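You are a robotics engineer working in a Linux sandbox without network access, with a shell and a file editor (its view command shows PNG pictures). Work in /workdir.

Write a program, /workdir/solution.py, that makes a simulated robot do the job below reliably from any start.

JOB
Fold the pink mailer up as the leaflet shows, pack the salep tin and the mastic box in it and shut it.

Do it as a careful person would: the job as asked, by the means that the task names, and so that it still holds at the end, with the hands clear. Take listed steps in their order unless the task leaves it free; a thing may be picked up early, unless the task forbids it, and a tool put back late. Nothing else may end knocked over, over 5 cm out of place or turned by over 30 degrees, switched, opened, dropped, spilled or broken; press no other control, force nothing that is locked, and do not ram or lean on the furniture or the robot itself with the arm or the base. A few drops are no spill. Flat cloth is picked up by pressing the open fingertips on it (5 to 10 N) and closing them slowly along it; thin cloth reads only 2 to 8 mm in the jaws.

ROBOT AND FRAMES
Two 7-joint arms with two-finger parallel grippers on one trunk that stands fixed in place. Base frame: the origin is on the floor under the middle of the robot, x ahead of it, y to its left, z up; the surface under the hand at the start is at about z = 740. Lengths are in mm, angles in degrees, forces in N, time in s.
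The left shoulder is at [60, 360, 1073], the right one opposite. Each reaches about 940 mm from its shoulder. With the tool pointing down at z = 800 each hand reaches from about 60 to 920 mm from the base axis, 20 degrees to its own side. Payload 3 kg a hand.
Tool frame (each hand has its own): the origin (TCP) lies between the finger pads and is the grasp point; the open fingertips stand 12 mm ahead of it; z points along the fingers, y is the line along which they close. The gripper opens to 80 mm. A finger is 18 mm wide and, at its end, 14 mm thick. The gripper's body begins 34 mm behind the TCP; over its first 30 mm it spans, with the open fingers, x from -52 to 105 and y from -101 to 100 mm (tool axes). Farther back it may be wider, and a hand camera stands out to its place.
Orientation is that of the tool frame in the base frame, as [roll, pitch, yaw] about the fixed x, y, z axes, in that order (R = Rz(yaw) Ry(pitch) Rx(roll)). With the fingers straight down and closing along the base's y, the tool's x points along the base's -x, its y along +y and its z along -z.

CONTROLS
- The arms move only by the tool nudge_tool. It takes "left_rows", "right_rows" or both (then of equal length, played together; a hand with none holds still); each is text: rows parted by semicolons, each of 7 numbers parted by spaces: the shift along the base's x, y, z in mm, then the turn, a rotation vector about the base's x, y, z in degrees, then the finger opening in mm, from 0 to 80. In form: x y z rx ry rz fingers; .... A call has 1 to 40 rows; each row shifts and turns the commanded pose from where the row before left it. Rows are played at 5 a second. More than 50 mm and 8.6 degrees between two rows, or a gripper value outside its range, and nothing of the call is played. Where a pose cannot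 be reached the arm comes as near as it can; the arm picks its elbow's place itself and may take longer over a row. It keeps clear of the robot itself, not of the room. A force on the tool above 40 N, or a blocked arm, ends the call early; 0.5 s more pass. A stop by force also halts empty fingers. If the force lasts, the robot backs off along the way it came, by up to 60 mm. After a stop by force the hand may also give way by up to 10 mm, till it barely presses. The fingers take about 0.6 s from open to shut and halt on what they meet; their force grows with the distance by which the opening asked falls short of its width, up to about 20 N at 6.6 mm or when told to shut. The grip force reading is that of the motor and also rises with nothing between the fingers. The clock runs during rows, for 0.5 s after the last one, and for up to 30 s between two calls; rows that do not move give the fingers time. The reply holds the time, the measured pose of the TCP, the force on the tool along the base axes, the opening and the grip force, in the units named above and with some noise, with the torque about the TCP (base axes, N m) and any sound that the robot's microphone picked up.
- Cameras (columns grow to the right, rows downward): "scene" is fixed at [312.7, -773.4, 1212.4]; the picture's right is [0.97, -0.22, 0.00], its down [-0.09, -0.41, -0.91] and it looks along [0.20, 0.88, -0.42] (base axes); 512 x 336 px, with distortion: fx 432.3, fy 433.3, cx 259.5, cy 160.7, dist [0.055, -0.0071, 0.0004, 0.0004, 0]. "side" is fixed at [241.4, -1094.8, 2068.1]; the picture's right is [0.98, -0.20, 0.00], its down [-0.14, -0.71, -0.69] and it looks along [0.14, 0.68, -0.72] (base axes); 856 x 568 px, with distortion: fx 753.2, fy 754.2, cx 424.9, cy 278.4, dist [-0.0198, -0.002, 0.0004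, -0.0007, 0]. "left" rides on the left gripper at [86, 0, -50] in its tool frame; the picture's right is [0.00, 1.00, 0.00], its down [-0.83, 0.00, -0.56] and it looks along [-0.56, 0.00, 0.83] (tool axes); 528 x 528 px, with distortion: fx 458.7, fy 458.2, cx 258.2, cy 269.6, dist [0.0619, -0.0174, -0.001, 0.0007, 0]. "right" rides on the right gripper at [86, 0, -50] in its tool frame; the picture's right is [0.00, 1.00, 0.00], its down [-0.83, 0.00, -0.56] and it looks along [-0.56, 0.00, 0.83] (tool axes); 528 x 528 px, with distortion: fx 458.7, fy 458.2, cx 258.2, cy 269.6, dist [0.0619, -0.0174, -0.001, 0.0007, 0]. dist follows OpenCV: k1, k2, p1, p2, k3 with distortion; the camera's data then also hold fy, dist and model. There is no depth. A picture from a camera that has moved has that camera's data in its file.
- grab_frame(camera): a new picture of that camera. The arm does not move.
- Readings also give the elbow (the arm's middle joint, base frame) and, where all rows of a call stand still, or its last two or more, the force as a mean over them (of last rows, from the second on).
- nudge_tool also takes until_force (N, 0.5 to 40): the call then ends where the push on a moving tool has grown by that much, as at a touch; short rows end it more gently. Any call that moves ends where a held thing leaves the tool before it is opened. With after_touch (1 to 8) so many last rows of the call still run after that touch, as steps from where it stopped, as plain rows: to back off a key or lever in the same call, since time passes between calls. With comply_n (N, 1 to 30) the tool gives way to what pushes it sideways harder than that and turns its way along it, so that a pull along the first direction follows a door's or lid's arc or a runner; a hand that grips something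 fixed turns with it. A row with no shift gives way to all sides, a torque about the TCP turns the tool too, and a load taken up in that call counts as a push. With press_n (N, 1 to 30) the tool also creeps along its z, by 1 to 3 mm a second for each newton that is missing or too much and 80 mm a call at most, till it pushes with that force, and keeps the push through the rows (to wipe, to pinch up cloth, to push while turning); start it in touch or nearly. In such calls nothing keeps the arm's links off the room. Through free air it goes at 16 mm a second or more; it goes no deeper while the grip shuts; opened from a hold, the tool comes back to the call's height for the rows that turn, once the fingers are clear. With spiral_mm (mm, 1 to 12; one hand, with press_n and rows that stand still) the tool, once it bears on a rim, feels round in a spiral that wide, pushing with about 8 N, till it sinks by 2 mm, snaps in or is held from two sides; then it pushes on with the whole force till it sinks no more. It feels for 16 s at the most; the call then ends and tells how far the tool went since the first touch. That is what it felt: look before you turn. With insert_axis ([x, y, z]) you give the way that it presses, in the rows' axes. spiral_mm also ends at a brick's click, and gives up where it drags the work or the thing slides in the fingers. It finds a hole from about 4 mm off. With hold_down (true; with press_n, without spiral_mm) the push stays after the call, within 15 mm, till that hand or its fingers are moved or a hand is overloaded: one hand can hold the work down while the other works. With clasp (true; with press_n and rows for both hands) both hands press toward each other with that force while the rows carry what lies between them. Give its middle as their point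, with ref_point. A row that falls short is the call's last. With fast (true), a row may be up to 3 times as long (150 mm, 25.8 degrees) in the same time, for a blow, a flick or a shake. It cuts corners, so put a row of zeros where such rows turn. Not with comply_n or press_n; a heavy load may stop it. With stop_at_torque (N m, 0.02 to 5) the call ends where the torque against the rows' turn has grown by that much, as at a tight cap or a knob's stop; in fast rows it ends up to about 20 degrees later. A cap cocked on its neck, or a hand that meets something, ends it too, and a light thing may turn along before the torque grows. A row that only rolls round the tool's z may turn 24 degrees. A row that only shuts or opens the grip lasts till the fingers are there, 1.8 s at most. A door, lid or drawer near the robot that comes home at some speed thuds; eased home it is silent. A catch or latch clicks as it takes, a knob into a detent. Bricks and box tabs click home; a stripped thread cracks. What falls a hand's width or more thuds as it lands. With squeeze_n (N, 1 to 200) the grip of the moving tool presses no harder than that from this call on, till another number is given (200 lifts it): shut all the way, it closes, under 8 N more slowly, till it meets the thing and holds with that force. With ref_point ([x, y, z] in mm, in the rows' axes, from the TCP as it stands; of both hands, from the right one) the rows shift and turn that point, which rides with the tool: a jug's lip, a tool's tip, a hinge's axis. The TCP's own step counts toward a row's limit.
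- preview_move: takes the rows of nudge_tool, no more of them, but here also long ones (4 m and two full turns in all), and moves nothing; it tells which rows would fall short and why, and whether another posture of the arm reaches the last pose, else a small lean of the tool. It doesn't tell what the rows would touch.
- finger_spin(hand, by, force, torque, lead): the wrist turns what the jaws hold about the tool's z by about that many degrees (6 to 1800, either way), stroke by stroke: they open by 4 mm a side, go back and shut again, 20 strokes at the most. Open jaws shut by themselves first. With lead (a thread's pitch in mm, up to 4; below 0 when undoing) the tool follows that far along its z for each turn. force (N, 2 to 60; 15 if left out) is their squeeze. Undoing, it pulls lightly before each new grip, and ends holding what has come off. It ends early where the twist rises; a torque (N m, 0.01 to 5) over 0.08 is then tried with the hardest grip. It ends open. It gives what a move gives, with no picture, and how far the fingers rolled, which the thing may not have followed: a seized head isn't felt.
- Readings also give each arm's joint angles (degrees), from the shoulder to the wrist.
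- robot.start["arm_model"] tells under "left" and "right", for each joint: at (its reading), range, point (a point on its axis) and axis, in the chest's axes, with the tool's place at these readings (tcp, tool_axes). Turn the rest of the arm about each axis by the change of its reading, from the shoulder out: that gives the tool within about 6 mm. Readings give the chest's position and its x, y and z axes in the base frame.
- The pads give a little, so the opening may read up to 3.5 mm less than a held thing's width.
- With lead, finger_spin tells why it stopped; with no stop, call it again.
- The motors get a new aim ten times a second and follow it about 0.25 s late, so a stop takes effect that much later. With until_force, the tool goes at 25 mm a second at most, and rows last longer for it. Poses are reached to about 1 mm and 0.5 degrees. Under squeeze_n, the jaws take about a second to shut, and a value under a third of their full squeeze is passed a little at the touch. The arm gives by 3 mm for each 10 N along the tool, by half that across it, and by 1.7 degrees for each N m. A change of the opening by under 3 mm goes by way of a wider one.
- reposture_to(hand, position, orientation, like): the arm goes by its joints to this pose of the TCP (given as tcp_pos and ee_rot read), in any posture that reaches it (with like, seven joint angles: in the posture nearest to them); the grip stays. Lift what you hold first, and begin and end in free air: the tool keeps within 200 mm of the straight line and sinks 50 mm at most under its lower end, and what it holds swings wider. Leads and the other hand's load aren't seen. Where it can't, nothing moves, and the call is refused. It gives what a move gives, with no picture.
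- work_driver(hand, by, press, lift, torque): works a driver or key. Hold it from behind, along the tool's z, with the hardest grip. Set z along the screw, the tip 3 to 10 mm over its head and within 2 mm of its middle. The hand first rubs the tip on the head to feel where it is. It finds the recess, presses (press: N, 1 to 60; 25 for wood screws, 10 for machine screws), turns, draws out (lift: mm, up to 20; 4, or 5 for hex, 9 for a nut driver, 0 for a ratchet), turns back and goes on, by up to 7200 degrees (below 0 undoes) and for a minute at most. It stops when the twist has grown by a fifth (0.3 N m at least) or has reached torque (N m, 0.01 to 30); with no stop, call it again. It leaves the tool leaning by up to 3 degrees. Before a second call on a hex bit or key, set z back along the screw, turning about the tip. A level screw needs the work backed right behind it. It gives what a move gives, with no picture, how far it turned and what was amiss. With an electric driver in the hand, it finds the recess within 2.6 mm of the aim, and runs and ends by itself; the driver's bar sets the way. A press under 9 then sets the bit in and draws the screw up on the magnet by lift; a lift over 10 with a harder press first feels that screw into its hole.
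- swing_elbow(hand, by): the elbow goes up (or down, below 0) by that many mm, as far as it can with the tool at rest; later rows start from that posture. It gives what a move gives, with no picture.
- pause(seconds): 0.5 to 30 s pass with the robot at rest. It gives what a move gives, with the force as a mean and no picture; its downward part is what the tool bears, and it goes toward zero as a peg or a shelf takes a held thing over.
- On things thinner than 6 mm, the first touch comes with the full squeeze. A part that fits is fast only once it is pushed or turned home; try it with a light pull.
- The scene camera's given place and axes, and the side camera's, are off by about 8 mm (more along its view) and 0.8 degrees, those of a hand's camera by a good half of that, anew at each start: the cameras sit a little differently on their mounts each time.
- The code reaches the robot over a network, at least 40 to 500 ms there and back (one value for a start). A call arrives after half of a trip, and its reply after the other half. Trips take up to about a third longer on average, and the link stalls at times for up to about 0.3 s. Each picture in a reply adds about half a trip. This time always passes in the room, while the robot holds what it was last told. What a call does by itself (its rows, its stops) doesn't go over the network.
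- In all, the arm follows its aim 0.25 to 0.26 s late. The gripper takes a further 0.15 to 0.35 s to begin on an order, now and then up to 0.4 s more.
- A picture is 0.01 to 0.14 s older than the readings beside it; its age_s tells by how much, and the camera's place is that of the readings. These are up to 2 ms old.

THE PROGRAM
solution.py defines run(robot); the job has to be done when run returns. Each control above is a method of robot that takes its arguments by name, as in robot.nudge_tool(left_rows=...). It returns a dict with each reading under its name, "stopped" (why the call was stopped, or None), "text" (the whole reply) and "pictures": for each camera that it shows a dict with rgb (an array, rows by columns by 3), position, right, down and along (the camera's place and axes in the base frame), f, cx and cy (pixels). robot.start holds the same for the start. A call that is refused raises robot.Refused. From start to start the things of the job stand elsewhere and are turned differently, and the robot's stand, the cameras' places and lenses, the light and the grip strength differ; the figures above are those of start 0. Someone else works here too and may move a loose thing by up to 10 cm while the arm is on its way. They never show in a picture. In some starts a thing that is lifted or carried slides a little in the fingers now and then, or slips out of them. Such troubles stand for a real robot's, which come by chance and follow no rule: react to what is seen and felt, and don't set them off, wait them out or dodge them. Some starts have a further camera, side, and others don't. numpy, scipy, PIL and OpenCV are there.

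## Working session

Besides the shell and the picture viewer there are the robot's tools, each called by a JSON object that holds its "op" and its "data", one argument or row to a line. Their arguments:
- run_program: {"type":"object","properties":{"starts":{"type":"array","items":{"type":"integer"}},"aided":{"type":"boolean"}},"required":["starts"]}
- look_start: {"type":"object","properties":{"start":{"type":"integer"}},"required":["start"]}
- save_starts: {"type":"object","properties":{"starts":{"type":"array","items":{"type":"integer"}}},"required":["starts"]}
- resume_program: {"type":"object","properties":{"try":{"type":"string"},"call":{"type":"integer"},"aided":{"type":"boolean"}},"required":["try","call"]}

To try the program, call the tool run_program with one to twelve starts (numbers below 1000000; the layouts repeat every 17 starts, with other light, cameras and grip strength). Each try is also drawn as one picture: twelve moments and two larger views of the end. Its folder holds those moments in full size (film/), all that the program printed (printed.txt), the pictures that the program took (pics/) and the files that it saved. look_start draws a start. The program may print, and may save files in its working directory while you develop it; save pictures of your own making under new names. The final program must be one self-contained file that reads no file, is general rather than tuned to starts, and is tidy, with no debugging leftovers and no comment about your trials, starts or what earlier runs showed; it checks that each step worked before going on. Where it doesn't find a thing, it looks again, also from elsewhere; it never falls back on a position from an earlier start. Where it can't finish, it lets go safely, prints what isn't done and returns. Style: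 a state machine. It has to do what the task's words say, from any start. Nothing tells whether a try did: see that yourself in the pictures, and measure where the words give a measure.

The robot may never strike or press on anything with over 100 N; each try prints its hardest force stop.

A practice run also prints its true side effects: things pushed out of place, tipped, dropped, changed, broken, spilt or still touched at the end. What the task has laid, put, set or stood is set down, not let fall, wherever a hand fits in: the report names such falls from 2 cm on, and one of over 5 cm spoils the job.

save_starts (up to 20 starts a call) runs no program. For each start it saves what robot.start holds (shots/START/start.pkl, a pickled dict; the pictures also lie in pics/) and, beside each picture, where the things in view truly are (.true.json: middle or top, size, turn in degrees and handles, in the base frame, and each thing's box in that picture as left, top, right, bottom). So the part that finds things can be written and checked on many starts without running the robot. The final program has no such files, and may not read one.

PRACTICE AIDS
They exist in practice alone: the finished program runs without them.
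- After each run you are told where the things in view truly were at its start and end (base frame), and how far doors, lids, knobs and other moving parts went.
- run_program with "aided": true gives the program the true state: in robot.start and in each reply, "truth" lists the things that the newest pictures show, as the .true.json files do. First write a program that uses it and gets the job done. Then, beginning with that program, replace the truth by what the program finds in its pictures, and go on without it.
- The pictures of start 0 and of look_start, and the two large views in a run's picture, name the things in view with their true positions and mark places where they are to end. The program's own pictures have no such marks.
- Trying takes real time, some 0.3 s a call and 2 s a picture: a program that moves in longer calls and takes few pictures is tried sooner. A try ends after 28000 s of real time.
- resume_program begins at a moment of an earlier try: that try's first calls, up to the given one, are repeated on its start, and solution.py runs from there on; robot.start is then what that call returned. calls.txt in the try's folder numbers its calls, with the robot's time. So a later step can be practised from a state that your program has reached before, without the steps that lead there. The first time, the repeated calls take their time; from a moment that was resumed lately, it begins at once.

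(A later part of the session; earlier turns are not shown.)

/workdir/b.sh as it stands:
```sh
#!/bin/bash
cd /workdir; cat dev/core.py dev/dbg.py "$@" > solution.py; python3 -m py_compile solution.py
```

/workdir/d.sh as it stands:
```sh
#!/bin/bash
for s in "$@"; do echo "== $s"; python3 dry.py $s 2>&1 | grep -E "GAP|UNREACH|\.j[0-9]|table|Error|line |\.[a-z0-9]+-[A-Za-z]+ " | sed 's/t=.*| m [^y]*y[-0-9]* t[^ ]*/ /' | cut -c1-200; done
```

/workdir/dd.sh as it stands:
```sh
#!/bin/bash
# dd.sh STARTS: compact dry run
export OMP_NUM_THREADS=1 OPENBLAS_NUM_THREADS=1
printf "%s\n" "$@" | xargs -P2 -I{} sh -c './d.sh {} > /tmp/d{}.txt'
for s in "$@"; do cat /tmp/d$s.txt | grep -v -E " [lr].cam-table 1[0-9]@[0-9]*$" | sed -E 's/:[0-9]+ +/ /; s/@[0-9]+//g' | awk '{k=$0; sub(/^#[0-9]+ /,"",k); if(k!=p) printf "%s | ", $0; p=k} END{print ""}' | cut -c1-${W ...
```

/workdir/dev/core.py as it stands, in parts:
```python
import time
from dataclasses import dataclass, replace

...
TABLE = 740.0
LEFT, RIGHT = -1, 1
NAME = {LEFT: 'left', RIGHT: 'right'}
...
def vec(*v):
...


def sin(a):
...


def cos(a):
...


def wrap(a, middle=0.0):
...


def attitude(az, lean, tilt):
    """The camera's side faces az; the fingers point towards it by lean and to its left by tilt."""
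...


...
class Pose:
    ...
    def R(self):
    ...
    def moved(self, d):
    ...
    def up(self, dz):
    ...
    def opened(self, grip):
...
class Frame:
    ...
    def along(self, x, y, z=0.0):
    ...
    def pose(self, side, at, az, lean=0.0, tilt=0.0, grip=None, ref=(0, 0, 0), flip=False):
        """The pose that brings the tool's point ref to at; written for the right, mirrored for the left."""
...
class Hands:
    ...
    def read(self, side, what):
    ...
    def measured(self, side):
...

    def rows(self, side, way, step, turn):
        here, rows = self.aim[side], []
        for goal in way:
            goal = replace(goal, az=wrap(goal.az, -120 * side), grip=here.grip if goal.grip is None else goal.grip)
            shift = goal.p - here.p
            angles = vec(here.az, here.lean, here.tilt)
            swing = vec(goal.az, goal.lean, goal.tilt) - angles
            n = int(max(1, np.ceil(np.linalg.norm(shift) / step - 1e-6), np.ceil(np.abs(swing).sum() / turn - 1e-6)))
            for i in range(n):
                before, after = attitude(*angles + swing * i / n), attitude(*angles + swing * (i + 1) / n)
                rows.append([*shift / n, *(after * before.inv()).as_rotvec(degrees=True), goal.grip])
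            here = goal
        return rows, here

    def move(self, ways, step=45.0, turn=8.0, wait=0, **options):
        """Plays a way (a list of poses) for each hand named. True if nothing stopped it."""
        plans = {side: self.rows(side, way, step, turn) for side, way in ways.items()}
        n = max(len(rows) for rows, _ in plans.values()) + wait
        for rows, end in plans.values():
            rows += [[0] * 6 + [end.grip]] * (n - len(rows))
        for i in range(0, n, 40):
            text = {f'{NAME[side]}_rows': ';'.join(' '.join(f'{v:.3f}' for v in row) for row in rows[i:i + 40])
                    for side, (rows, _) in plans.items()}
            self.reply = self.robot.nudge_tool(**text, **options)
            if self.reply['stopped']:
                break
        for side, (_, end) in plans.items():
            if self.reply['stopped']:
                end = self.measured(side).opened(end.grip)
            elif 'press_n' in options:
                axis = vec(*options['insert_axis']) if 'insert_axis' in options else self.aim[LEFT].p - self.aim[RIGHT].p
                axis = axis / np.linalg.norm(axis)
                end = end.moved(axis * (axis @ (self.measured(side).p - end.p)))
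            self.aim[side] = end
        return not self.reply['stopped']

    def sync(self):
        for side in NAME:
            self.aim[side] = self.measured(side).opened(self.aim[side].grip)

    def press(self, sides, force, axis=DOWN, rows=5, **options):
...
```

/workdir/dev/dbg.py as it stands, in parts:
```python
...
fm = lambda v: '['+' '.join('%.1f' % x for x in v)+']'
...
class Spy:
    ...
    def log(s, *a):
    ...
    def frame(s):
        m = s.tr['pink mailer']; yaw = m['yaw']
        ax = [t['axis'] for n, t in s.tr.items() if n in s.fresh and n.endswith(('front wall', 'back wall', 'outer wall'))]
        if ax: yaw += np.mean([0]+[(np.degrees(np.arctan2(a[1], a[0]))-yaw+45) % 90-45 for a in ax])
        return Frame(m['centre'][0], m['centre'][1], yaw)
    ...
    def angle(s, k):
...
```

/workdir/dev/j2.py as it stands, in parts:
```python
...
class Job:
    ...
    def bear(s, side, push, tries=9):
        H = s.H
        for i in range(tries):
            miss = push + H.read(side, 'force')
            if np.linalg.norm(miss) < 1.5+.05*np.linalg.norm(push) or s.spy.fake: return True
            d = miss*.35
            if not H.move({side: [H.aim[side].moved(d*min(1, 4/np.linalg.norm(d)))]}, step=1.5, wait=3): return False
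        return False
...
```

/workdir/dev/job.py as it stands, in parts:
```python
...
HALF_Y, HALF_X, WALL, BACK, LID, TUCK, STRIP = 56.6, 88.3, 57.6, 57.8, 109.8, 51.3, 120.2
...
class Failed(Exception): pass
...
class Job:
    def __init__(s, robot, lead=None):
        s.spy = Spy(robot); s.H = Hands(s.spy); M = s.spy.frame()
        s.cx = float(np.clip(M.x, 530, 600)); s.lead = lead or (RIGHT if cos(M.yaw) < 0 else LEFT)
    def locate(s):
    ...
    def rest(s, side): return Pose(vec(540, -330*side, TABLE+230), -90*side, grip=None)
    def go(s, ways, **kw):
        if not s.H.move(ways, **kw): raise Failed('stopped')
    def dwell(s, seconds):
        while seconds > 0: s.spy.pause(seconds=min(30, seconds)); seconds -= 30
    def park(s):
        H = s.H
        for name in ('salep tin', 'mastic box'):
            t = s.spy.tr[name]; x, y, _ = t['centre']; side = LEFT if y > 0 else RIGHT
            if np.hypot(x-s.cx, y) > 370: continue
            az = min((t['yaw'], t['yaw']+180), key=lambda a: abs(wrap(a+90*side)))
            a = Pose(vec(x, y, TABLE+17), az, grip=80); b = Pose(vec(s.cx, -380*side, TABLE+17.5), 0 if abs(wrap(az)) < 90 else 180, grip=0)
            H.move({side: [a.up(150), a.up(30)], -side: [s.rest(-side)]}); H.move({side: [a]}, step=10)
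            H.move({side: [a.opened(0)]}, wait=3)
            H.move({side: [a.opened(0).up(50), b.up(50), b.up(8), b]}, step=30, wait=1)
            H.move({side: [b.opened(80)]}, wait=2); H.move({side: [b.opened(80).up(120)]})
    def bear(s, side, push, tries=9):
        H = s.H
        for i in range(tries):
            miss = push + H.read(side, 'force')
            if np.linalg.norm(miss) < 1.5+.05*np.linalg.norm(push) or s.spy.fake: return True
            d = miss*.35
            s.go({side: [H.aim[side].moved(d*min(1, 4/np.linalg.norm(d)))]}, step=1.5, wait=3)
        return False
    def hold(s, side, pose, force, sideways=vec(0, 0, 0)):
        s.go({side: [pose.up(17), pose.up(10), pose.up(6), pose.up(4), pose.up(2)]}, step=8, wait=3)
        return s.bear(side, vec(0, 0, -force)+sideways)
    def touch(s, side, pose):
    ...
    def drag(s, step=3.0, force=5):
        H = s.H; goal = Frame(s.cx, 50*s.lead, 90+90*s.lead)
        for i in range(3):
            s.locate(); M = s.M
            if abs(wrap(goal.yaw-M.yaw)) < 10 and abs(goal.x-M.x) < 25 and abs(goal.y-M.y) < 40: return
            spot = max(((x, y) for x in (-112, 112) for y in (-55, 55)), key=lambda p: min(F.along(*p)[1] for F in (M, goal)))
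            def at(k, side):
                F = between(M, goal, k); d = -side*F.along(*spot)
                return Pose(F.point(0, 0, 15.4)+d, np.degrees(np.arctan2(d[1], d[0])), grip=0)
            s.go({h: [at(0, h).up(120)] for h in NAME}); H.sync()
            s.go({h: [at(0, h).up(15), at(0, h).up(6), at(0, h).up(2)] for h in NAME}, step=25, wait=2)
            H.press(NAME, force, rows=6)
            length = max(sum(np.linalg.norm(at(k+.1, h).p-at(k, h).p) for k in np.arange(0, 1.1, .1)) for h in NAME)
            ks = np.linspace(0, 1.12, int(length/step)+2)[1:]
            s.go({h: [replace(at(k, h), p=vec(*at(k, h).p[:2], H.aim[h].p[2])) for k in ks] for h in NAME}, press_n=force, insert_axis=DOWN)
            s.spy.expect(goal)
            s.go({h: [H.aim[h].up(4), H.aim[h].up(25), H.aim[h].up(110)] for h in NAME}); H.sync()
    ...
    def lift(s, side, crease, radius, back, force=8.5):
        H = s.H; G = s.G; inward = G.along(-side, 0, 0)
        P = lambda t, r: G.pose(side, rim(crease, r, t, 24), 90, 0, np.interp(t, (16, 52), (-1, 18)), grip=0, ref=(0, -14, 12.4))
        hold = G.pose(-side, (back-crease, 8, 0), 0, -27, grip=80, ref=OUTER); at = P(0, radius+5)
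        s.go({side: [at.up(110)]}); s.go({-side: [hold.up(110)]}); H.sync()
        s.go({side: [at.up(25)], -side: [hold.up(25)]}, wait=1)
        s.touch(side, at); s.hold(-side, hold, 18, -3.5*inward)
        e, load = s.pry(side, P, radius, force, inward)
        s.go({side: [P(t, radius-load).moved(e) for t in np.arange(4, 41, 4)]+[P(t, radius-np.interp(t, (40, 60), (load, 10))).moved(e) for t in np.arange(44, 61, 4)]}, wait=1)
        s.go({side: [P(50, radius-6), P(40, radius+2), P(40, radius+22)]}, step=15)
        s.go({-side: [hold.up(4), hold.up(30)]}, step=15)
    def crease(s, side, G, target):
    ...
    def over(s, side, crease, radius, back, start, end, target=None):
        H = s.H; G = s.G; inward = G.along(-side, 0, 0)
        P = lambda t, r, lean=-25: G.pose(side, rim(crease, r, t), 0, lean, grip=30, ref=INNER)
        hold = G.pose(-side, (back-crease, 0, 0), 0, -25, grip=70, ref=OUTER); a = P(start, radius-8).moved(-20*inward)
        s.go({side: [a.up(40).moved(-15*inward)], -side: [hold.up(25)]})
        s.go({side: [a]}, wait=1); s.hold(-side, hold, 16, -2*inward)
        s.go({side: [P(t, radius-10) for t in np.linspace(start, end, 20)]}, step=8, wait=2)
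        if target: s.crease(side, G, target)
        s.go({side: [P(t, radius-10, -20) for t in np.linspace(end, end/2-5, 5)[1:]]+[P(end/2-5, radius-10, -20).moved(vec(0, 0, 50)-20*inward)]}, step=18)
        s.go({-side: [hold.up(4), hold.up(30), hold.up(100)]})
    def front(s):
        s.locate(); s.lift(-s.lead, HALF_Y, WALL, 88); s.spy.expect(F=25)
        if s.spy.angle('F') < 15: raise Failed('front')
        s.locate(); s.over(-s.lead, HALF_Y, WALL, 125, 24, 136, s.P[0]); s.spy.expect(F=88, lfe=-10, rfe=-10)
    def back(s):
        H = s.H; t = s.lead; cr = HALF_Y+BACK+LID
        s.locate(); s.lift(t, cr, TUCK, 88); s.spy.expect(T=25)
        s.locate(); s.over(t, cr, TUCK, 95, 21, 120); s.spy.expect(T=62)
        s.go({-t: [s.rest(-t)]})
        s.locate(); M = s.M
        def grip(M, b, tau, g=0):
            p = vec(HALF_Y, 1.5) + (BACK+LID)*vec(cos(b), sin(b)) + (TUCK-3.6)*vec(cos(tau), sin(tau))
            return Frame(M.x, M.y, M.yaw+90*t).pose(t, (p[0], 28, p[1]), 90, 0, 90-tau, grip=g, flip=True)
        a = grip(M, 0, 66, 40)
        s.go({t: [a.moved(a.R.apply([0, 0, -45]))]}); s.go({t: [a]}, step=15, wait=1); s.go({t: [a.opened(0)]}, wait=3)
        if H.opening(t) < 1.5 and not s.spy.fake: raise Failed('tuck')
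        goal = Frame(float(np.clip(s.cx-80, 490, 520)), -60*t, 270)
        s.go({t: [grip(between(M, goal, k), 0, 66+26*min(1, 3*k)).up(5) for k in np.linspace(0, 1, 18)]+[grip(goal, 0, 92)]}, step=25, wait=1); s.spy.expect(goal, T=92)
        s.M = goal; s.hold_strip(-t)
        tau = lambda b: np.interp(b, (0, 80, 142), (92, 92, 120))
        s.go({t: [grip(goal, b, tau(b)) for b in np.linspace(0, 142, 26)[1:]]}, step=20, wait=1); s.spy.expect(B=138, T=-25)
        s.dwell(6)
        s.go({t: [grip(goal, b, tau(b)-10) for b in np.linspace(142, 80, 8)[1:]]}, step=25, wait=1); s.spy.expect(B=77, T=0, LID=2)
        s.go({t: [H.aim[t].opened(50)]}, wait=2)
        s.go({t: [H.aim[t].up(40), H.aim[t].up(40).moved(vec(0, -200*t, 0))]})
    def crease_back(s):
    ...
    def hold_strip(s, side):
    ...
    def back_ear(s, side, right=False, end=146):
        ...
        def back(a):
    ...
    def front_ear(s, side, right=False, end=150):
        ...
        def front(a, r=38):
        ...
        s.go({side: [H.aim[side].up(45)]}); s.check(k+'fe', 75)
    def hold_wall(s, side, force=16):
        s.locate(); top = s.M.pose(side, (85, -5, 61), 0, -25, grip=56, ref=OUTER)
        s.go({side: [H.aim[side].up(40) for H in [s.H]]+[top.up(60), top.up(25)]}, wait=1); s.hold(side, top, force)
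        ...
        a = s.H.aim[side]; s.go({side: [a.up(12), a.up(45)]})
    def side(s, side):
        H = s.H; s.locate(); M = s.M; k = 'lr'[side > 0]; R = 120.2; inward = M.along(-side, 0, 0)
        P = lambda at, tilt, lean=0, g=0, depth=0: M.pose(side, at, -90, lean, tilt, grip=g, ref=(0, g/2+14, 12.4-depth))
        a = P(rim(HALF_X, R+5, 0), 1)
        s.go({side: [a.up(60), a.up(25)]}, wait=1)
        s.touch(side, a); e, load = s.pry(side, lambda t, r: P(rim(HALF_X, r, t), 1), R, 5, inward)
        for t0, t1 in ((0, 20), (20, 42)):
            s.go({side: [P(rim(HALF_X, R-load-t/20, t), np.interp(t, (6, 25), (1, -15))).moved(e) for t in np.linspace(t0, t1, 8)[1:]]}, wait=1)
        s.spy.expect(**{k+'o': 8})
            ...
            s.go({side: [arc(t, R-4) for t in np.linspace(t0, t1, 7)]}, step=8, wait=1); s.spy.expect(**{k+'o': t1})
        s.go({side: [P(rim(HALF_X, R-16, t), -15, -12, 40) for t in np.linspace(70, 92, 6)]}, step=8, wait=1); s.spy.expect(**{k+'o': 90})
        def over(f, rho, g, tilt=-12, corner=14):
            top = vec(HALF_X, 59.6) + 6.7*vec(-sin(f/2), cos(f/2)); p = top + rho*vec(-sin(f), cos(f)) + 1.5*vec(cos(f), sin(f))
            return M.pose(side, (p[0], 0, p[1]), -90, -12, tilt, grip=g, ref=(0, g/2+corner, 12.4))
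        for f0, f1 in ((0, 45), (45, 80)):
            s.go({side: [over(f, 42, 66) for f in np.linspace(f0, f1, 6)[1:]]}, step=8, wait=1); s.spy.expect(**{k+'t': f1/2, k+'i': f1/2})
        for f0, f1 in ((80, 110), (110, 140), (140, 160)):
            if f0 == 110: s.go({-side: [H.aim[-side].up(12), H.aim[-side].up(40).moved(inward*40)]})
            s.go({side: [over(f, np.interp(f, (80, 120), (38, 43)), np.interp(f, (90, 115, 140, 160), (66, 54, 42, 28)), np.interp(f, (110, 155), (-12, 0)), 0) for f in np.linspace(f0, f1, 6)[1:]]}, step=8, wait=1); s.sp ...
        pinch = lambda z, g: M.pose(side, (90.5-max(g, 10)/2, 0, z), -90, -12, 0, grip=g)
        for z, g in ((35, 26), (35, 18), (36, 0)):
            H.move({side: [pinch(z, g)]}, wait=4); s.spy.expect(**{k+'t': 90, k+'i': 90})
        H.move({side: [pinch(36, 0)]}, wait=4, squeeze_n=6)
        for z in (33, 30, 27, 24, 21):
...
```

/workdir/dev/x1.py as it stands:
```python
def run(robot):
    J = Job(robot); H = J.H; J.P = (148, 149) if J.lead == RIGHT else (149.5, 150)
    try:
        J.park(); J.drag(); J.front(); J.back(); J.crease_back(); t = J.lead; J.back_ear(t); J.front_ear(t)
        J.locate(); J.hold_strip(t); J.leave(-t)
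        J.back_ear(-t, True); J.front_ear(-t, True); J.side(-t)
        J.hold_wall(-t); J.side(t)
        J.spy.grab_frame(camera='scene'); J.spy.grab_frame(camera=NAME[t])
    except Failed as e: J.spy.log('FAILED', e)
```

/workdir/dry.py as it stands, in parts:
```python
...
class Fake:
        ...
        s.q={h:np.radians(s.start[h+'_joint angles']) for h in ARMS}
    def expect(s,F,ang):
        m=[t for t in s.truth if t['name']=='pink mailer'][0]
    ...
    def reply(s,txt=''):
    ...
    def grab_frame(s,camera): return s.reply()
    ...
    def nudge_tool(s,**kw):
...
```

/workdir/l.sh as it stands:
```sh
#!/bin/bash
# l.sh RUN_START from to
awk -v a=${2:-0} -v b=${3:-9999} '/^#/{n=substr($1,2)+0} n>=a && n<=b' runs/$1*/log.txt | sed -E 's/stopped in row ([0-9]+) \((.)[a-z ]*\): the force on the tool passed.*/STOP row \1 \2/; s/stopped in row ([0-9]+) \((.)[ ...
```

```bash
cd /workdir && python3 - <<'EOF'
s=open('dev/job.py').read()
a=s.index("    def hold_wall("); b=s.index("    def side(")
s=s[:a]+'''    def hold_wall(s, side, force=14):
        s.locate(); top = s.M.pose(side, (89.3, -20, 60.6), 0, -38, grip=36, ref=(-3, 0, 12.4))
        s.go({side: [top.up(50).moved(s.M.along(side*40, 0)), top.up(25)]}, wait=1); s.hold(side, top, force, s.M.along(-side*2, 0))
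    def leave(s, side):
        a = s.H.aim[side]; s.go({side: [a.up(12), a.up(45).moved(vec(0, -30*side, 0))]})
    def reset(s, side):
        H = s.H; rest = s.rest(side); a = H.aim[side]
        s.go({side: [replace(a, p=vec(a.p[0], (a.p[1]+rest.p[1])/2, max(a.p[2], TABLE+150))), rest]})
        q = H.read(side, 'joint angles'); s.spy.log('posture', fm(q))
        if max(abs(q[0]), abs(q[2])) > 35 and not s.spy.fake:
            H.reply = s.spy.reposture_to(hand=NAME[side], position=list(rest.p), orientation=list(rest.R.as_euler('xyz', degrees=True)), like=[0, 5, 0, 130, 0, 45, -90])
            s.spy.log('posture', fm(H.read(side, 'joint angles')))
    def lid_y(s, z):
        b = s.spy.angle('B'); return HALF_Y + BACK*cos(b) + (z-59.3)*cos(b+s.spy.angle('LID'))
    def wing(s, side, end=156):
        H = s.H; s.locate(); M = s.M; k = 'lr'[side > 0]; y0 = s.lid_y(105)
        def push(a, g=36):
            r = np.interp(a, (70, 100), (37, 31)); edge = np.interp(a, (70, 100), (14, 0))
            return M.pose(side, (77+r*cos(a)+1.5*sin(a), y0-r*sin(a)+1.5*cos(a), np.interp(a, (50, 100), (102, 112))), 0, -66, grip=g, ref=(-9, g/2+edge, 12.4))
        a = push(-14); out = M.along(side*45, 0)
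        s.go({side: [a.moved(out*2).up(60), a.moved(out), a]}, step=35)
        for a0, a1 in ((-14, 45), (45, 90), (90, 125)):
            s.go({side: [push(t) for t in np.linspace(a0, a1, 8)[1:]]}, step=8, wait=1); s.spy.expect(**{k+'w': a1})
        g = 3+30*sin(end); pinch = M.pose(side, (77+30*cos(end), y0+1.5-g/2, 112), 0, -66, grip=36, ref=(-9, 0, 12.4))
        s.go({side: [pinch]}, step=5, wait=1); s.go({side: [pinch.opened(g)]}, wait=28); s.spy.expect(**{k+'w': end})
        s.go({side: [pinch.opened(36)]}, wait=2)
        s.go({side: [push(t) for t in (125, 110, 95, 80)]+[push(80).moved(out)]}, step=12); s.spy.expect(**{k+'w': 90})
    def tuck(s, side):
        H = s.H; s.locate(); M = s.M; y0 = s.lid_y(59.3); lid = s.spy.angle('B')+s.spy.angle('LID')
        def grip(lid, tau, g=0):
            p = vec(y0, 59.3) + LID*vec(cos(lid), sin(lid)) + (TUCK-8)*vec(cos(tau), sin(tau))
            return M.pose(side, (0, *p), 0, 0, tau-90, grip=g)
        a = grip(lid, lid+s.spy.angle('T'), 50)
        s.go({side: [a.up(45).moved(M.along(side*150, 0)), a.up(45)]}); s.go({side: [a]}, step=15, wait=1); s.go({side: [a.opened(0)]}, wait=3)
        for k0, k1 in ((0, .5), (.5, .75), (.75, 1)):
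            s.go({side: [grip(lid+(40-lid)*k, 90+58*k) for k in np.linspace(k0, k1, 6)[1:]]}, step=15, wait=1); s.spy.expect(LID=-48*k1, T=108*k1)
        s.dwell(5)
        s.go({side: [grip(40+28*k, 148-28*k) for k in np.linspace(0, 1, 6)[1:]]}, step=15, wait=1); s.spy.expect(LID=-20, T=50)
        s.go({side: [H.aim[side].opened(50)]}, wait=2); a = H.aim[side]
        s.go({side: [a.moved(a.R.apply([0, 0, -45])), replace(a, tilt=0).up(70).moved(M.along(side*150, -20))]})
'''+s[b:]
open('dev/job.py','w').write(s)
open('dev/x1.py','w').write("""def run(robot):
    J = Job(robot); H = J.H; J.P = (148, 149) if J.lead == RIGHT else (149.5, 150)
    try:
        J.park(); J.drag(); J.front(); J.back(); J.crease_back(); t = J.lead; J.back_ear(t); J.front_ear(t)
        J.reset(t); J.locate(); J.hold_strip(t); J.leave(-t); J.reset(-t)
        J.back_ear(-t, True); J.front_ear(-t, True); J.side(-t)
        J.spy.grab_frame(camera='scene'); J.spy.grab_frame(camera=NAME[-t])
        J.reset(-t); J.locate(); J.hold_strip(t); J.wing(-t)
        J.reset(-t); J.hold_wall(-t); J.leave(t); J.reset(t); J.side(t)
        J.reset(t); J.hold_wall(-t); J.wing(t); J.reset(t); J.tuck(t); J.reset(t)
        J.spy.grab_frame(camera='scene'); J.spy.grab_frame(camera=NAME[t])
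    except Failed as e: J.spy.log('FAILED', e)
""")
EOF
sed -i "s/    def expect(s,F,ang):/    def expect(s,F,ang):\n        s.truth[:]=[t for t in s.truth if t['name'] in('pink mailer','salep tin','mastic box')]+[dict(name='pink mailer '+n,now={**s.ang,**ang}.get(k,0),axis=[1,0,0]) for n,k in (('back wall','B'),('lid','LID'),('tuck flap','T'))]/" dry.py
sed -i "s/ax = \[t\['axis'\] for n, t in s.tr.items() if n in s.fresh/ax = [t['axis'] for n, t in s.tr.items() if not s.fake and n in s.fresh/" dev/dbg.py
./b.sh dev/job.py dev/x1.py; W=6000 ./dd.sh 15 | tr '|' '\n' | grep -v -E "side [lr].slab-[lr][otif]|crease_back" | tr '\n' '|'
```

```text
== 15 | #64 back_ear r.block-rw -0 | #65 back_ear r.slab-F 3; GAP -8 l.fore/r.fore | #67 back_ear GAP 4 l.fore/r.fore; r.slab-F 3 | #80 back_ear l.block-lw -0 | #81 back_ear l.slab-F 3; UNREACH l 10 3; l.j6=-33; GAP 1 l.fore/r.fore | #83 back_ear GAP 4 l.fore/r.fore; UNREACH l 8 2; l.j6=-33; l.slab-F 3 | #84 back_ear l.block-LID -0; l.block-lw -0 | #86 back_ear l.block-LID 3; l.block-lw 1 | #132 wing l.slab-lw 4 | #175 wing r.slab-rw 4 | #185 tuck r.slab-T -1 | #187 tuck r.slab-T 4 | |
```

{"op": "run_program", "data": {
  "starts": [15,9],
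  "aided": true
}}

```text
start 15: the program ran to its end; ended at 64 s after 31 calls; force stops 1, the hardest at 40 N; side effects: parcel is still touched; picture: runs/051_start15/film.png
truly, at the start (base frame, mm): pink mailer middle [599.0, 77.0, 741.0], turned 180.0 degrees; salep tin middle [537.0, 322.0, 748.0], turned 17.0 degrees; pink mailer inside top [599.0, 73.0, 743.0], turned 180.0 degrees; mastic box middle [590.0, -238.0, 748.0], turned 162.0 degrees; pink mailer tuck flap middle [598.0, -173.0, 741.0], turned to -0.0 degrees (shut 90.0, open 0.0); pink mailer lid middle [598.0, -93.0, 741.0], turned to -0.0 degrees (shut 90.0, open 0.0); pink mailer right lid wing middle [500.0, -93.0, 741.0], turned to 0.0 degrees (shut 90.0, open 0.0); pink mailer back wall middle [599.0, -9.0, 741.0], turned to -0.0 degrees (shut 90.0, open 0.0); pink mailer left lid wing middle [697.0, -94.0, 741.0], turned to 0.0 degrees (shut 90.0, open 0.0); pink mailer right front ear middle [489.0, 161.0, 741.0], turned to -0.0 degrees (shut 90.0, open 0.0); pink mailer right back ear middle [489.0, -7.0, 741.0], turned to 0.0 degrees (shut 90.0, open 0.0); pink mailer front wall middle [599.0, 162.0, 741.0], turned to 0.0 degrees (shut 90.0, open 0.0); pink mailer left back ear middle [709.0, -8.0, 741.0], turned to 0.0 degrees (shut 90.0, open 0.0); pink mailer right outer wall middle [482.0, 77.0, 741.0], turned to -0.0 degrees (shut 90.0, open 0.0); pink mailer right wall top middle [449.0, 77.0, 741.0], turned to 0.0 degrees (shut 90.0, open 0.0); pink mailer right inner wall middle [417.0, 77.0, 741.0], turned to 0.0 degrees (shut 90.0, open 0.0)
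truly, at the end (base frame, mm): pink mailer middle [599.0, 77.0, 741.0], turned 180.0 degrees; salep tin middle [505.0, 400.0, 748.0], turned 17.0 degrees; pink mailer inside top [599.0, 73.0, 743.0], turned 180.0 degrees; mastic box middle [599.0, -381.0, 748.0], turned -180.0 degrees; pink mailer back wall middle [598.0, -9.0, 742.0], turned to 0.0 degrees (shut 90.0, open 0.0); pink mailer front wall middle [599.0, 162.0, 746.0], turned to 10.0 degrees (shut 90.0, open 0.0); pink mailer left front ear middle [709.0, 160.0, 746.0], turned to -0.0 degrees (shut 90.0, open 0.0); pink mailer left outer wall middle [716.0, 77.0, 742.0], turned to 0.0 degrees (shut 90.0, open 0.0); pink mailer left back ear middle [708.0, -8.0, 742.0], turned to 0.0 degrees (shut 90.0, open 0.0); pink mailer right outer wall middle [481.0, 78.0, 742.0], turned to 0.2 degrees (shut 90.0, open 0.0); pink mailer right back ear middle [489.0, -6.0, 742.0], turned to 0.0 degrees (shut 90.0, open 0.0); pink mailer lid middle [598.0, -92.0, 742.0], turned to -0.0 degrees (shut 90.0, open 0.0); pink mailer left wall top middle [749.0, 76.0, 742.0], turned to -0.0 degrees (shut 90.0, open 0.0); pink mailer right front ear middle [489.0, 161.0, 746.0], turned to 0.0 degrees (shut 90.0, open 0.0); pink mailer right wall top middle [449.0, 78.0, 742.0], turned to -0.0 degrees (shut 90.0, open 0.0); pink mailer left lid wing middle [696.0, -94.0, 742.0], turned to 0.0 degrees (shut 90.0, open 0.0)
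truly, parts that move: pink mailer tuck flap turns from 90 (shut) to 0 (open) degrees: -0 at the start, -0 to -0 on the way, -0 at the end; pink mailer lid turns from 90 (shut) to 0 (open) degrees: -0 at the start, -0 to -0 on the way, -0 at the end; pink mailer right lid wing turns from 90 (shut) to 0 (open) degrees: 0 at the start, 0 to 0 on the way, 0 at the end; pink mailer back wall turns from 90 (shut) to 0 (open) degrees: -0 at the start, -0 to 0.2 on the way, 0 at the end; pink mailer left lid wing turns from 90 (shut) to 0 (open) degrees: 0 at the start, 0 to 0 on the way, 0 at the end; pink mailer right front ear turns from 90 (shut) to 0 (open) degrees: -0 at the start, -0 to -0 on the way, 0 at the end; pink mailer right back ear turns from 90 (shut) to 0 (open) degrees: 0 at the start, 0 to 0 on the way, 0 at the end; pink mailer front wall turns from 90 (shut) to 0 (open) degrees: 0 at the start, 0 to 10 on the way, 10 at the end

start 9: the program ran to its end; ended at 77 s after 34 calls; force stops 1, the hardest at 40 N; side effects: parcel back is still touched; picture: runs/051_start9/film.png
truly, at the start (base frame, mm): pink mailer middle [505.0, -98.0, 741.0], turned -55.0 degrees; salep tin middle [405.0, 304.0, 748.0], turned -161.0 degrees; pink mailer inside top [508.0, -96.0, 743.0], turned -55.0 degrees; mastic box middle [366.0, -429.0, 748.0], turned 97.0 degrees; pink mailer left lid wing middle [588.0, 80.0, 741.0], turned to 0.0 degrees (shut 90.0, open 0.0); pink mailer tuck flap middle [710.0, 45.0, 741.0], turned to -0.0 degrees (shut 90.0, open 0.0); pink mailer lid middle [644.0, -1.0, 741.0], turned to -0.0 degrees (shut 90.0, open 0.0); pink mailer left back ear middle [511.0, 40.0, 741.0], turned to 0.0 degrees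 (shut 90.0, open 0.0); pink mailer right inner wall middle [609.0, -247.0, 741.0], turned to 0.0 degrees (shut 90.0, open 0.0); pink mailer right wall top middle [591.0, -221.0, 741.0], turned to 0.0 degrees (shut 90.0, open 0.0); pink mailer right front ear middle [499.0, -236.0, 741.0], turned to -0.0 degrees (shut 90.0, open 0.0); pink mailer right outer wall middle [572.0, -195.0, 741.0], turned to -0.0 degrees (shut 90.0, open 0.0); pink mailer back wall middle [575.0, -49.0, 741.0], turned to -0.0 degrees (shut 90.0, open 0.0); pink mailer right lid wing middle [701.0, -81.0, 741.0], turned to 0.0 degrees (shut 90.0, open 0.0); pink mailer right back ear middle [637.0, -140.0, 741.0], turned to 0.0 degrees (shut 90.0, open 0.0); pink mailer left outer wall middle [438.0, -2.0, 741.0], turned to -0.0 degrees (shut 90.0, open 0.0)
truly, at the end (base frame, mm): pink mailer middle [536.0, -54.0, 741.0], turned -2.0 degrees; salep tin middle [529.0, 380.0, 748.0], turned -180.0 degrees; pink mailer inside top [536.0, -50.0, 743.0], turned -2.0 degrees; mastic box middle [366.0, -429.0, 748.0], turned 97.0 degrees; pink mailer back wall middle [539.0, 31.0, 741.0], turned to 0.0 degrees (shut 90.0, open 0.0); pink mailer front wall middle [533.0, -136.0, 754.0], turned to 25.7 degrees (shut 90.0, open 0.0); pink mailer lid middle [542.0, 115.0, 742.0], turned to 0.0 degrees (shut 90.0, open 0.0); pink mailer left back ear middle [429.0, 34.0, 742.0], turned to 0.1 degrees (shut 90.0, open 0.0); pink mailer right back ear middle [649.0, 26.0, 742.0], turned to 0.0 degrees (shut 90.0, open 0.0); pink mailer left front ear middle [424.0, -132.0, 754.0], turned to 0.0 degrees (shut 90.0, open 0.0); pink mailer right front ear middle [643.0, -139.0, 754.0], turned to 0.0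 degrees (shut 90.0, open 0.0); pink mailer left outer wall middle [419.0, -50.0, 742.0], turned to 0.3 degrees (shut 90.0, open 0.0); pink mailer right outer wall middle [654.0, -58.0, 742.0], turned to 0.1 degrees (shut 90.0, open 0.0); pink mailer left lid wing middle [444.0, 120.0, 742.0], turned to 0.0 degrees (shut 90.0, open 0.0); pink mailer right lid wing middle [640.0, 113.0, 742.0], turned to 0.0 degrees (shut 90.0, open 0.0); pink mailer left wall top middle [386.0, -49.0, 742.0], turned to 0.2 degrees (shut 90.0, open 0.0)
truly, parts that move: pink mailer left lid wing turns from 90 (shut) to 0 (open) degrees: 0 at the start, 0 to 0 on the way, 0 at the end; pink mailer tuck flap turns from 90 (shut) to 0 (open) degrees: -0 at the start, -0 to -0 on the way, -0 at the end; pink mailer lid turns from 90 (shut) to 0 (open) degrees: -0 at the start, -0 to -0 on the way, 0 at the end; pink mailer left back ear turns from 90 (shut) to 0 (open) degrees: 0 at the start, 0 to 0.1 on the way, 0.1 at the end; pink mailer right inner wall turns from 90 (shut) to 0 (open) degrees: 0 at the start, 0 to 0 on the way, -0 at the end; pink mailer right wall top turns from 90 (shut) to 0 (open) degrees: 0 at the start, 0 to 0.4 on the way, 0.4 at the end; pink mailer right front ear turns from 90 (shut) to 0 (open) degrees: -0 at the start, -0 to -0 on the way, 0 at the end; pink mailer right outer wall turns from 90 (shut) to 0 (open) degrees: -0 at the start, -0 to 0.1 on the way, 0.1 at the end
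```

```bash
cd /workdir && W=260 ./l.sh 051_start15 0 40; echo; W=260 ./l.sh 051_start9 14 40
```

```text
1 park L[62.3 -245.0 47.4] f[-0.2 -0.2 1.0] g80.0 R[58.9 407.5 230.4] f[-0.7 -0.1 0.0] g79 | m 599 77 y180 
2 park L[62.1 -245.6 16.6] f[1.3 -0.2 -0.1] g80 | m 599 77 y180 
3 park L[62.1 -245.2 16.6] f[-0.2 -0.1 0.5] g0 | m 599 77 y180 
4 park L[0.3 -303.0 17.4] f[-1.0 0.3 0.1] g0 | m 599 77 y180 
5 park L[0.3 -303.1 17.5] f[0.7 -0.1 0.7] g80 | m 599 77 y180 
6 park L[-0.4 -303.0 137.4] f[-0.6 0.5 0.3] g80 | m 599 77 y180 
7 park L[59.1 -251.5 230.0] f[-0.2 0.8 -0.4] g80.0 R[7.3 315.6 47.2] f[-0.2 0.3 0.5] g79 | m 599 77 y180 
8 park R[8.1 316.0 16.6] f[-0.3 0.1 -1.4] g79 | m 599 77 y180 
9 park R[8.2 316.0 16.2] f[-0.1 -0.2 -0.2] g48 | m 599 77 y180 
10 park R[-0.7 457.8 17.7] f[0.7 0.4 -0.5] g48 | m 599 77 y180 
11 park R[-0.9 457.6 17.8] f[0.1 0.6 0.4] g80 | m 599 77 y180 
12 park R[-0.0 459.1 137.1] f[0.0 -0.3 -0.3] g80 | m 599 77 y180 
13 lift L[-24.3 -132.0 121.9] f[-0.2 -0.0 0.8] g0 | m 599 77 y180 
14 lift R[-9.8 30.9 126.1] f[0.3 0.0 -0.4] g80 | m 599 77 y180 
15 lift L[-24.4 -133.5 38.9] f[-0.0 0.6 -0.1] g0.0 R[-6.5 29.5 40.1] f[-0.6 0.1 0.2] g80 | m 599 77 y180 
16 touch L[-24.2 -133.3 12.6] f[0.9 -1.4 0.6] g0 | m 599 77 y180 
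17 touch L[-24.3 -133.3 12.5] f[-1.1 -0.3 2.8] g0 | m 599 77 y180 
18 hold R[-6.2 29.2 17.9] f[2.0 0.0 2.9] g80 | m 599 77 y180 
19 bear R[-6.6 28.7 17.8] f[2.7 4.0 11.0] g80 | m 599 77 y180 
20 bear R[-6.6 28.7 17.7] f[2.4 3.5 16.0] g80 | m 599 77 y180 
21 bear R[-6.6 28.7 17.7] f[-2.3 2.3 14.4] g80 | m 599 77 y180 
22 bear R[-6.7 28.7 17.6] f[3.5 3.9 18.0] g80 | m 599 77 y180 
23 bear R[-6.7 28.7 17.7] f[-0.9 2.0 15.9] g80 | m 599 77 y180 
24 bear R[-6.8 28.7 17.4] f[2.0 5.0 19.7] g80 | m 599 77 y180 
25 bear R[-6.8 28.7 17.4] f[-0.2 2.5 18.8] g80 | m 599 77 y180 
26 pry L[-24.2 -128.7 12.6] f[-0.6 0.1 0.3] g0 | m 599 77 y180 
27 bear L[-24.3 -127.7 12.4] f[-0.5 -4.3 3.2] g0 | m 599 77 y180 
28 bear L[-24.3 -127.5 12.5] f[-0.1 -7.2 1.4] g0 | m 599 77 y180 
error 0.5 load 3.5
29 lift L[-23.4 -100.2 50.8] f[-0.1 -0.2 -0.2] g0 | F=10 | m 599 77 y180 
30 lift L[-22.7 -136.2 61.3] f[-0.4 -0.5 0.5] g0 | F=10 | m 599 77 y180 
31 lift R[-5.8 29.0 18.1] f[0.7 0.6 1.0] g80 | F=10 | m 599 77 y180 STOP row 2 r
FAILED stopped

14 lift L[9.3 29.2 125.3] f[-1.0 0.2 0.8] g79 | m 535 -55 y-2 
15 lift L[8.0 30.6 39.0] f[-0.1 1.2 -0.4] g79.9 R[23.7 -133.4 38.1] f[0.1 -0.8 0.9] g0 | m 535 -55 y-2 
16 touch R[23.5 -133.7 13.0] f[0.1 0.3 -0.3] g0 | m 535 -55 y-2 
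17 touch R[23.5 -133.7 12.6] f[0.1 -0.5 3.1] g0 | m 535 -55 y-2 
18 hold L[7.8 29.5 18.2] f[0.3 0.5 1.6] g79 | m 535 -55 y-2 
19 bear L[7.0 29.3 17.9] f[-1.0 2.9 12.1] g79 | m 536 -55 y-2 
20 bear L[7.0 29.2 17.9] f[-2.9 4.3 15.7] g79 | m 536 -55 y-2 
21 bear L[7.0 29.2 17.9] f[-0.5 3.1 16.1] g79 | m 536 -55 y-2 
22 pry R[21.9 -129.7 12.5] f[-0.9 -2.3 3.1] g0 | m 536 -55 y-2 
23 bear R[21.2 -127.7 12.5] f[-2.3 -3.1 1.2] g0 | m 536 -55 y-2 
24 bear R[21.2 -127.5 12.6] f[-0.5 -4.8 0.4] g0 | m 536 -55 y-2 
25 bear R[21.2 -127.3 12.6] f[-1.5 -9.3 1.6] g0 | m 536 -55 y-2 
26 bear R[21.2 -127.3 12.6] f[0.8 -6.3 1.4] g0 | m 536 -55 y-2 
27 bear R[21.2 -127.2 12.6] f[0.3 -8.8 1.5] g0 | m 536 -55 y-2 
error 0.8 load 4.5
28 lift R[22.1 -102.7 50.8] f[0.3 -5.9 2.9] g0 | F=57 | m 536 -54 y-2 
29 lift R[21.2 -136.0 61.5] f[0.9 0.5 0.4] g0 | F=26 | m 536 -54 y-2 
30 lift L[6.0 28.3 44.8] f[0.3 -0.8 0.3] g79 | F=26 | m 536 -54 y-2 
31 over L[-1.8 65.3 40.0] f[0.1 -0.1 -0.5] g69.5 R[-1.5 -151.9 67.0] f[0.7 -0.4 0.1] g30 | F=26 | m 536 -54 y-2 
32 over R[-1.0 -136.4 27.1] f[-0.5 -0.6 -0.4] g30 | F=26 | m 536 -54 y-2 
33 hold L[-0.6 65.8 18.1] f[-0.8 -0.5 2.7] g69 | F=26 | m 536 -54 y-2 
34 bear L[0.3 66.0 18.1] f[-2.0 0.1 -0.1] g69 | F=26 | m 536 -54 y-2 STOP row 5 l
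FAILED stopped
```

```bash
cd /workdir && for r in runs/0[3-5]*; do [ -f $r/log.txt ] && { n=$(grep -c " hold:" $r/log.txt); grep "stopped in row" $r/log.txt | grep "passed" | sed -E "s/^/$(basename $r) holds=$n /; s/\|.*stopped in/ stop/" | cut -c1-230; }; done; cat runs/0[3-5]*/log.txt | grep -c " hold:"; grep -h "stopped in row" runs/051*/log.txt | cut -c100-500
```

```text
033_start14 holds=2 #25 lift:250 t=53 R[-44.9 -84.0 42.3] f[-0.5 -2.2 -1.6] g54.9  stop row 9 (left hand): the force on the tool passed its limit at 40 N (the readings are from after the stop); the commanded pose is now the measur
033_start6 holds=8 #41 lift:246 t=88 R[1.8 288.0 43.9] f[0.2 0.2 0.4] g0.0  stop row 2 (left hand): the force on the tool passed its limit at 40 N (the readings are from after the stop); the commanded pose is now the measured one
034_start15 holds=3 #17 lift:252 t=34 L[34.7 -92.6 44.5] f[1.7 -2.4 0.0] g25.4  stop row 12 (right hand): the force on the tool passed its limit at 40 N (the readings are from after the stop); the commanded pose is now the measure
035_start14 holds=4 #10 park:220 t=25 R[-173.6 -301.9 29.4] f[-0.3 -0.1 1.2] g0.2  stop row 16 (right hand): the force on the tool passed its limit at 40 N (the readings are from after the stop); the commanded pose is now the meas
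035_start14 holds=4 #11 park:221 t=26 R[-170.1 -302.2 29.0] f[-1.3 0.8 3.5] g59.6  stop row 3 (right hand): the force on the tool passed its limit at 40 N (the readings are from after the stop); the commanded pose is now the measu
035_start14 holds=4 #12 park:221 t=26 R[-169.3 -301.8 29.7] f[0.2 -0.2 0.6] g61.7  stop row 1 (right hand): the force on the tool passed its limit at 40 N (the readings are from after the stop); the commanded pose is now the measu
035_start14 holds=4 #77 tuck:310 t=223 R[-23.2 207.9 134.0] f[-0.2 1.6 1.2] g2.7  stop row 5 (left hand): the force on the tool passed its limit at 40 N (the readings are from after the stop); the commanded pose is now the measure
035_start15 holds=4 #84 tuck:310 t=231 R[-26.9 163.7 149.7] f[-0.7 1.8 1.1] g2.9  stop row 4 (right hand): the force on the tool passed its limit at 45 N (the readings are from after the stop); the commanded pose is now the measur
035_start15 holds=4 #85 tuck:310 t=233 R[-26.7 162.3 150.8] f[-1.0 1.8 2.3] g2.9  stop row 4 (right hand): the force on the tool passed its limit at 48 N (the readings are from after the stop); the commanded pose is now the measur
037_start12 holds=1 #24 lift:259 t=46 R[38.0 -94.5 26.2] f[-0.2 -0.8 0.9] g44.2  stop row 6 (left hand): the force on the tool passed its limit at 40 N (the readings are from after the stop); the commanded pose is now the measured
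037_start2 holds=4 #17 lift:259 t=40 L[37.4 -91.1 28.7] f[-0.1 -2.9 -1.3] g41.0  stop row 7 (right hand): the force on the tool passed its limit at 40 N (the readings are from after the stop); the commanded pose is now the measure
042_start15 holds=5 #89 ears:335 t=264 R[122.2 -36.0 37.7] f[1.2 0.2 0.6] g0.5  stop row 13 (left hand): the force on the tool passed its limit at 40 N (the readings are from after the stop); the commanded pose is now the measured
042_start9 holds=5 #85 ears:335 t=261 L[-118.1 -31.3 36.8] f[0.9 0.9 0.4] g0.1  stop row 11 (right hand): the force on the tool passed its limit at 40 N (the readings are from after the stop); the commanded pose is now the measure
045_start15 holds=0 #18 side:360 t=312 R[74.0 -1.3 40.2] f[1.6 -1.5 4.4] g35.3  stop row 3 (left hand): the force on the tool passed its limit at 40 N (the readings are from after the stop); the commanded pose is now the measured 
051_start15 holds=1 #31 lift:283 t=64 R[-5.8 29.0 18.1] f[0.7 0.6 1.0] g80.0  stop row 2 (right hand): the force on the tool passed its limit at 40 N (the readings are from after the stop); the commanded pose is now the measured o
051_start9 holds=2 #34 bear:236 t=77 L[0.3 66.0 18.1] f[-2.0 0.1 -0.1] g69.5  stop row 5 (left hand): the force on the tool passed its limit at 40 N (the readings are from after the stop); the commanded pose is now the measured on
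114
ow 2 (right hand): the force on the tool passed its limit at 40 N (the readings are from after the stop); the commanded pose is now the measured one
row 5 (left hand): the force on the tool passed its limit at 40 N (the readings are from after the stop); the commanded pose is now the measured one
```

```bash
cd /workdir && python3 - <<'EOF'
s=open('dev/core.py').read()
a=s.index("    def rows(self"); b=s.index("    def sync(")
s=s[:a]+'''    def rows(self, side, way, step, turn):
        """The rows that lead through the poses of way, each with the number of the pose it heads for."""
        here, rows, heading = self.aim[side], [], []
        for k, goal in enumerate(way):
            goal = replace(goal, az=wrap(goal.az, -120 * side), grip=here.grip if goal.grip is None else goal.grip)
            shift = goal.p - here.p
            angles = vec(here.az, here.lean, here.tilt)
            swing = vec(goal.az, goal.lean, goal.tilt) - angles
            n = int(max(1, np.ceil(np.linalg.norm(shift) / step - 1e-6), np.ceil(np.abs(swing).sum() / turn - 1e-6)))
            for i in range(n):
                before, after = attitude(*angles + swing * i / n), attitude(*angles + swing * (i + 1) / n)
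                rows.append([*shift / n, *(after * before.inv()).as_rotvec(degrees=True), goal.grip])
                heading.append(k)
            here = goal
        return rows, heading, here

    def move(self, ways, step=45.0, turn=8.0, wait=0, **options):
        """Plays a way (a list of poses) for each hand named. Gives what is left of the ways after a stop."""
        plans = {side: self.rows(side, way, step, turn) for side, way in ways.items()}
        n = max(len(rows) for rows, _, _ in plans.values()) + wait
        for rows, heading, end in plans.values():
            heading += heading[-1:] * (n - len(rows))
            rows += [[0] * 6 + [end.grip]] * (n - len(rows))
        for i in range(0, n, 40):
            text = {f'{NAME[side]}_rows': ';'.join(' '.join(f'{v:.3f}' for v in row) for row in rows[i:i + 40])
                    for side, (rows, _, _) in plans.items()}
            self.reply = self.robot.nudge_tool(**text, **options)
            if self.reply['stopped']:
                row = re.search(r'stopped in row (\\d+)', self.reply['text'])
                row = min(i + (int(row[1]) - 1 if row else 0), n - 1)
                for side, (rows, _, _) in plans.items():
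                    self.aim[side] = self.aim[side].opened(rows[row][6])
                self.sync()
                return {side: ways[side][heading[row]:] for side, (_, heading, _) in plans.items()}
        for side, (_, _, end) in plans.items():
            if 'press_n' in options:
                end = end.up(self.measured(side).p[2] - end.p[2])
            self.aim[side] = end
        return {}

'''+s[b:]
s=s.replace("import time\n","import re\nimport time\n")
open('dev/core.py','w').write(s)
s=open('dev/job.py').read()
s=s.replace("""        if not s.H.move(ways, **kw): raise Failed('stopped')
""","""        H = s.H
        for i in range(4):
            ways = H.move(ways, **kw)
            if not ways: return
            s.spy.log('STOPPED', H.reply['stopped'])
            text = H.reply['text']; side = LEFT if '(left hand)' in text else RIGHT
            if 'force on the tool passed' in text and side not in s.held: break
            for h, push in s.held.items():
                if h not in ways: s.bear(h, push)
        raise Failed('stopped')
""")
s=s.replace("M = s.spy.frame()\n        s.cx","M = s.spy.frame(); s.held = {}\n        s.cx")
s=s.replace("            s.go({side: [H.aim[side].moved(d*min(1, 4/np.linalg.norm(d)))]}, step=1.5, wait=3)","            H.move({side: [H.aim[side].moved(d*min(1, 4/np.linalg.norm(d)))]}, step=1.5, wait=3)")
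s=s.replace("""        s.go({side: [pose.up(17), pose.up(10), pose.up(6), pose.up(4), pose.up(2)]}, step=8, wait=3)
        return s.bear(side, vec(0, 0, -force)+sideways)""","""        s.held[side] = vec(0, 0, -force)+sideways
        s.go({side: [pose.up(17), pose.up(10), pose.up(6), pose.up(4), pose.up(2)]}, step=8, wait=3)
        return s.bear(side, s.held[side])""")
s=s.replace("        s.go({-side: [hold.up(4), hold.up(30)]}, step=15)","        s.go({-side: [hold.up(4), hold.up(30)]}, step=15); s.held.pop(-side)")
s=s.replace("        s.go({-side: [hold.up(4), hold.up(30), hold.up(100)]})","        s.go({-side: [hold.up(4), hold.up(30), hold.up(100)]}); s.held.pop(-side)")
s=s.replace("a.up(45).moved(vec(0, -30*side, 0))]})","a.up(45).moved(vec(0, -30*side, 0))]}); s.held.pop(side, None)")
s=s.replace("if f0 == 110: s.go({-side: [H.aim[-side].up(12), H.aim[-side].up(40).moved(inward*40)]})","if f0 == 110: s.leave(-side)")
s=s.replace("""        s.locate(); s.lift(-s.lead, HALF_Y, WALL, 88); s.spy.expect(F=25)
        if s.spy.angle('F') < 15: raise Failed('front')
""","""        for i in range(4):
            s.locate(); s.lift(-s.lead, HALF_Y, WALL, 88, 8.5+i); s.spy.expect(F=25)
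            if s.spy.angle('F') > 17: break
            s.go({-s.lead: [s.H.aim[-s.lead].up(60)]})
        else: raise Failed('front')
""")
s=s.replace("""        s.locate(); s.lift(t, cr, TUCK, 88); s.spy.expect(T=25)
""","""        for i in range(4):
            s.locate(); s.lift(t, cr, TUCK, 88, 8.5+i); s.spy.expect(T=25)
            if s.spy.angle('T') > 17: break
            s.go({t: [s.H.aim[t].up(60)]})
        else: raise Failed('tuck')
""")
s=s.replace("""            t = s.spy.tr[name]; x, y, _ = t['centre']; side = LEFT if y > 0 else RIGHT
            if np.hypot(x-s.cx, y) > 370: continue
""","""          for i in range(3):
            t = s.spy.tr[name]; x, y, _ = t['centre']; side = LEFT if y > 0 else RIGHT
            if np.hypot(x-s.cx, y) > 370: break
""")
open('dev/job.py','w').write(s)
EOF
./b.sh dev/job.py dev/x1.py; W=6000 ./dd.sh 15 | tr '|' '\n' | grep -v -E "side [lr].slab-[lr][otif]|crease_back" | tr '\n' '|'
```

```text
== 15 | #88 back_ear r.block-rw -0 | #89 back_ear r.slab-F 3; GAP -8 l.fore/r.fore | #91 back_ear GAP 4 l.fore/r.fore; r.slab-F 3 | #104 back_ear l.block-lw -0 | #105 back_ear l.slab-F 3; UNREACH l 10 3; l.j6=-33; GAP 1 l.fore/r.fore | #107 back_ear GAP 4 l.fore/r.fore; UNREACH l 8 2; l.j6=-33; l.slab-F 3 | #108 back_ear l.block-LID -0; l.block-lw -0 | #110 back_ear l.block-LID 3; l.block-lw 1 | #156 wing l.slab-lw 4 | #199 wing r.slab-rw 4 | #209 tuck r.slab-T -1 | #211 tuck r.slab-T 4 | |
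```

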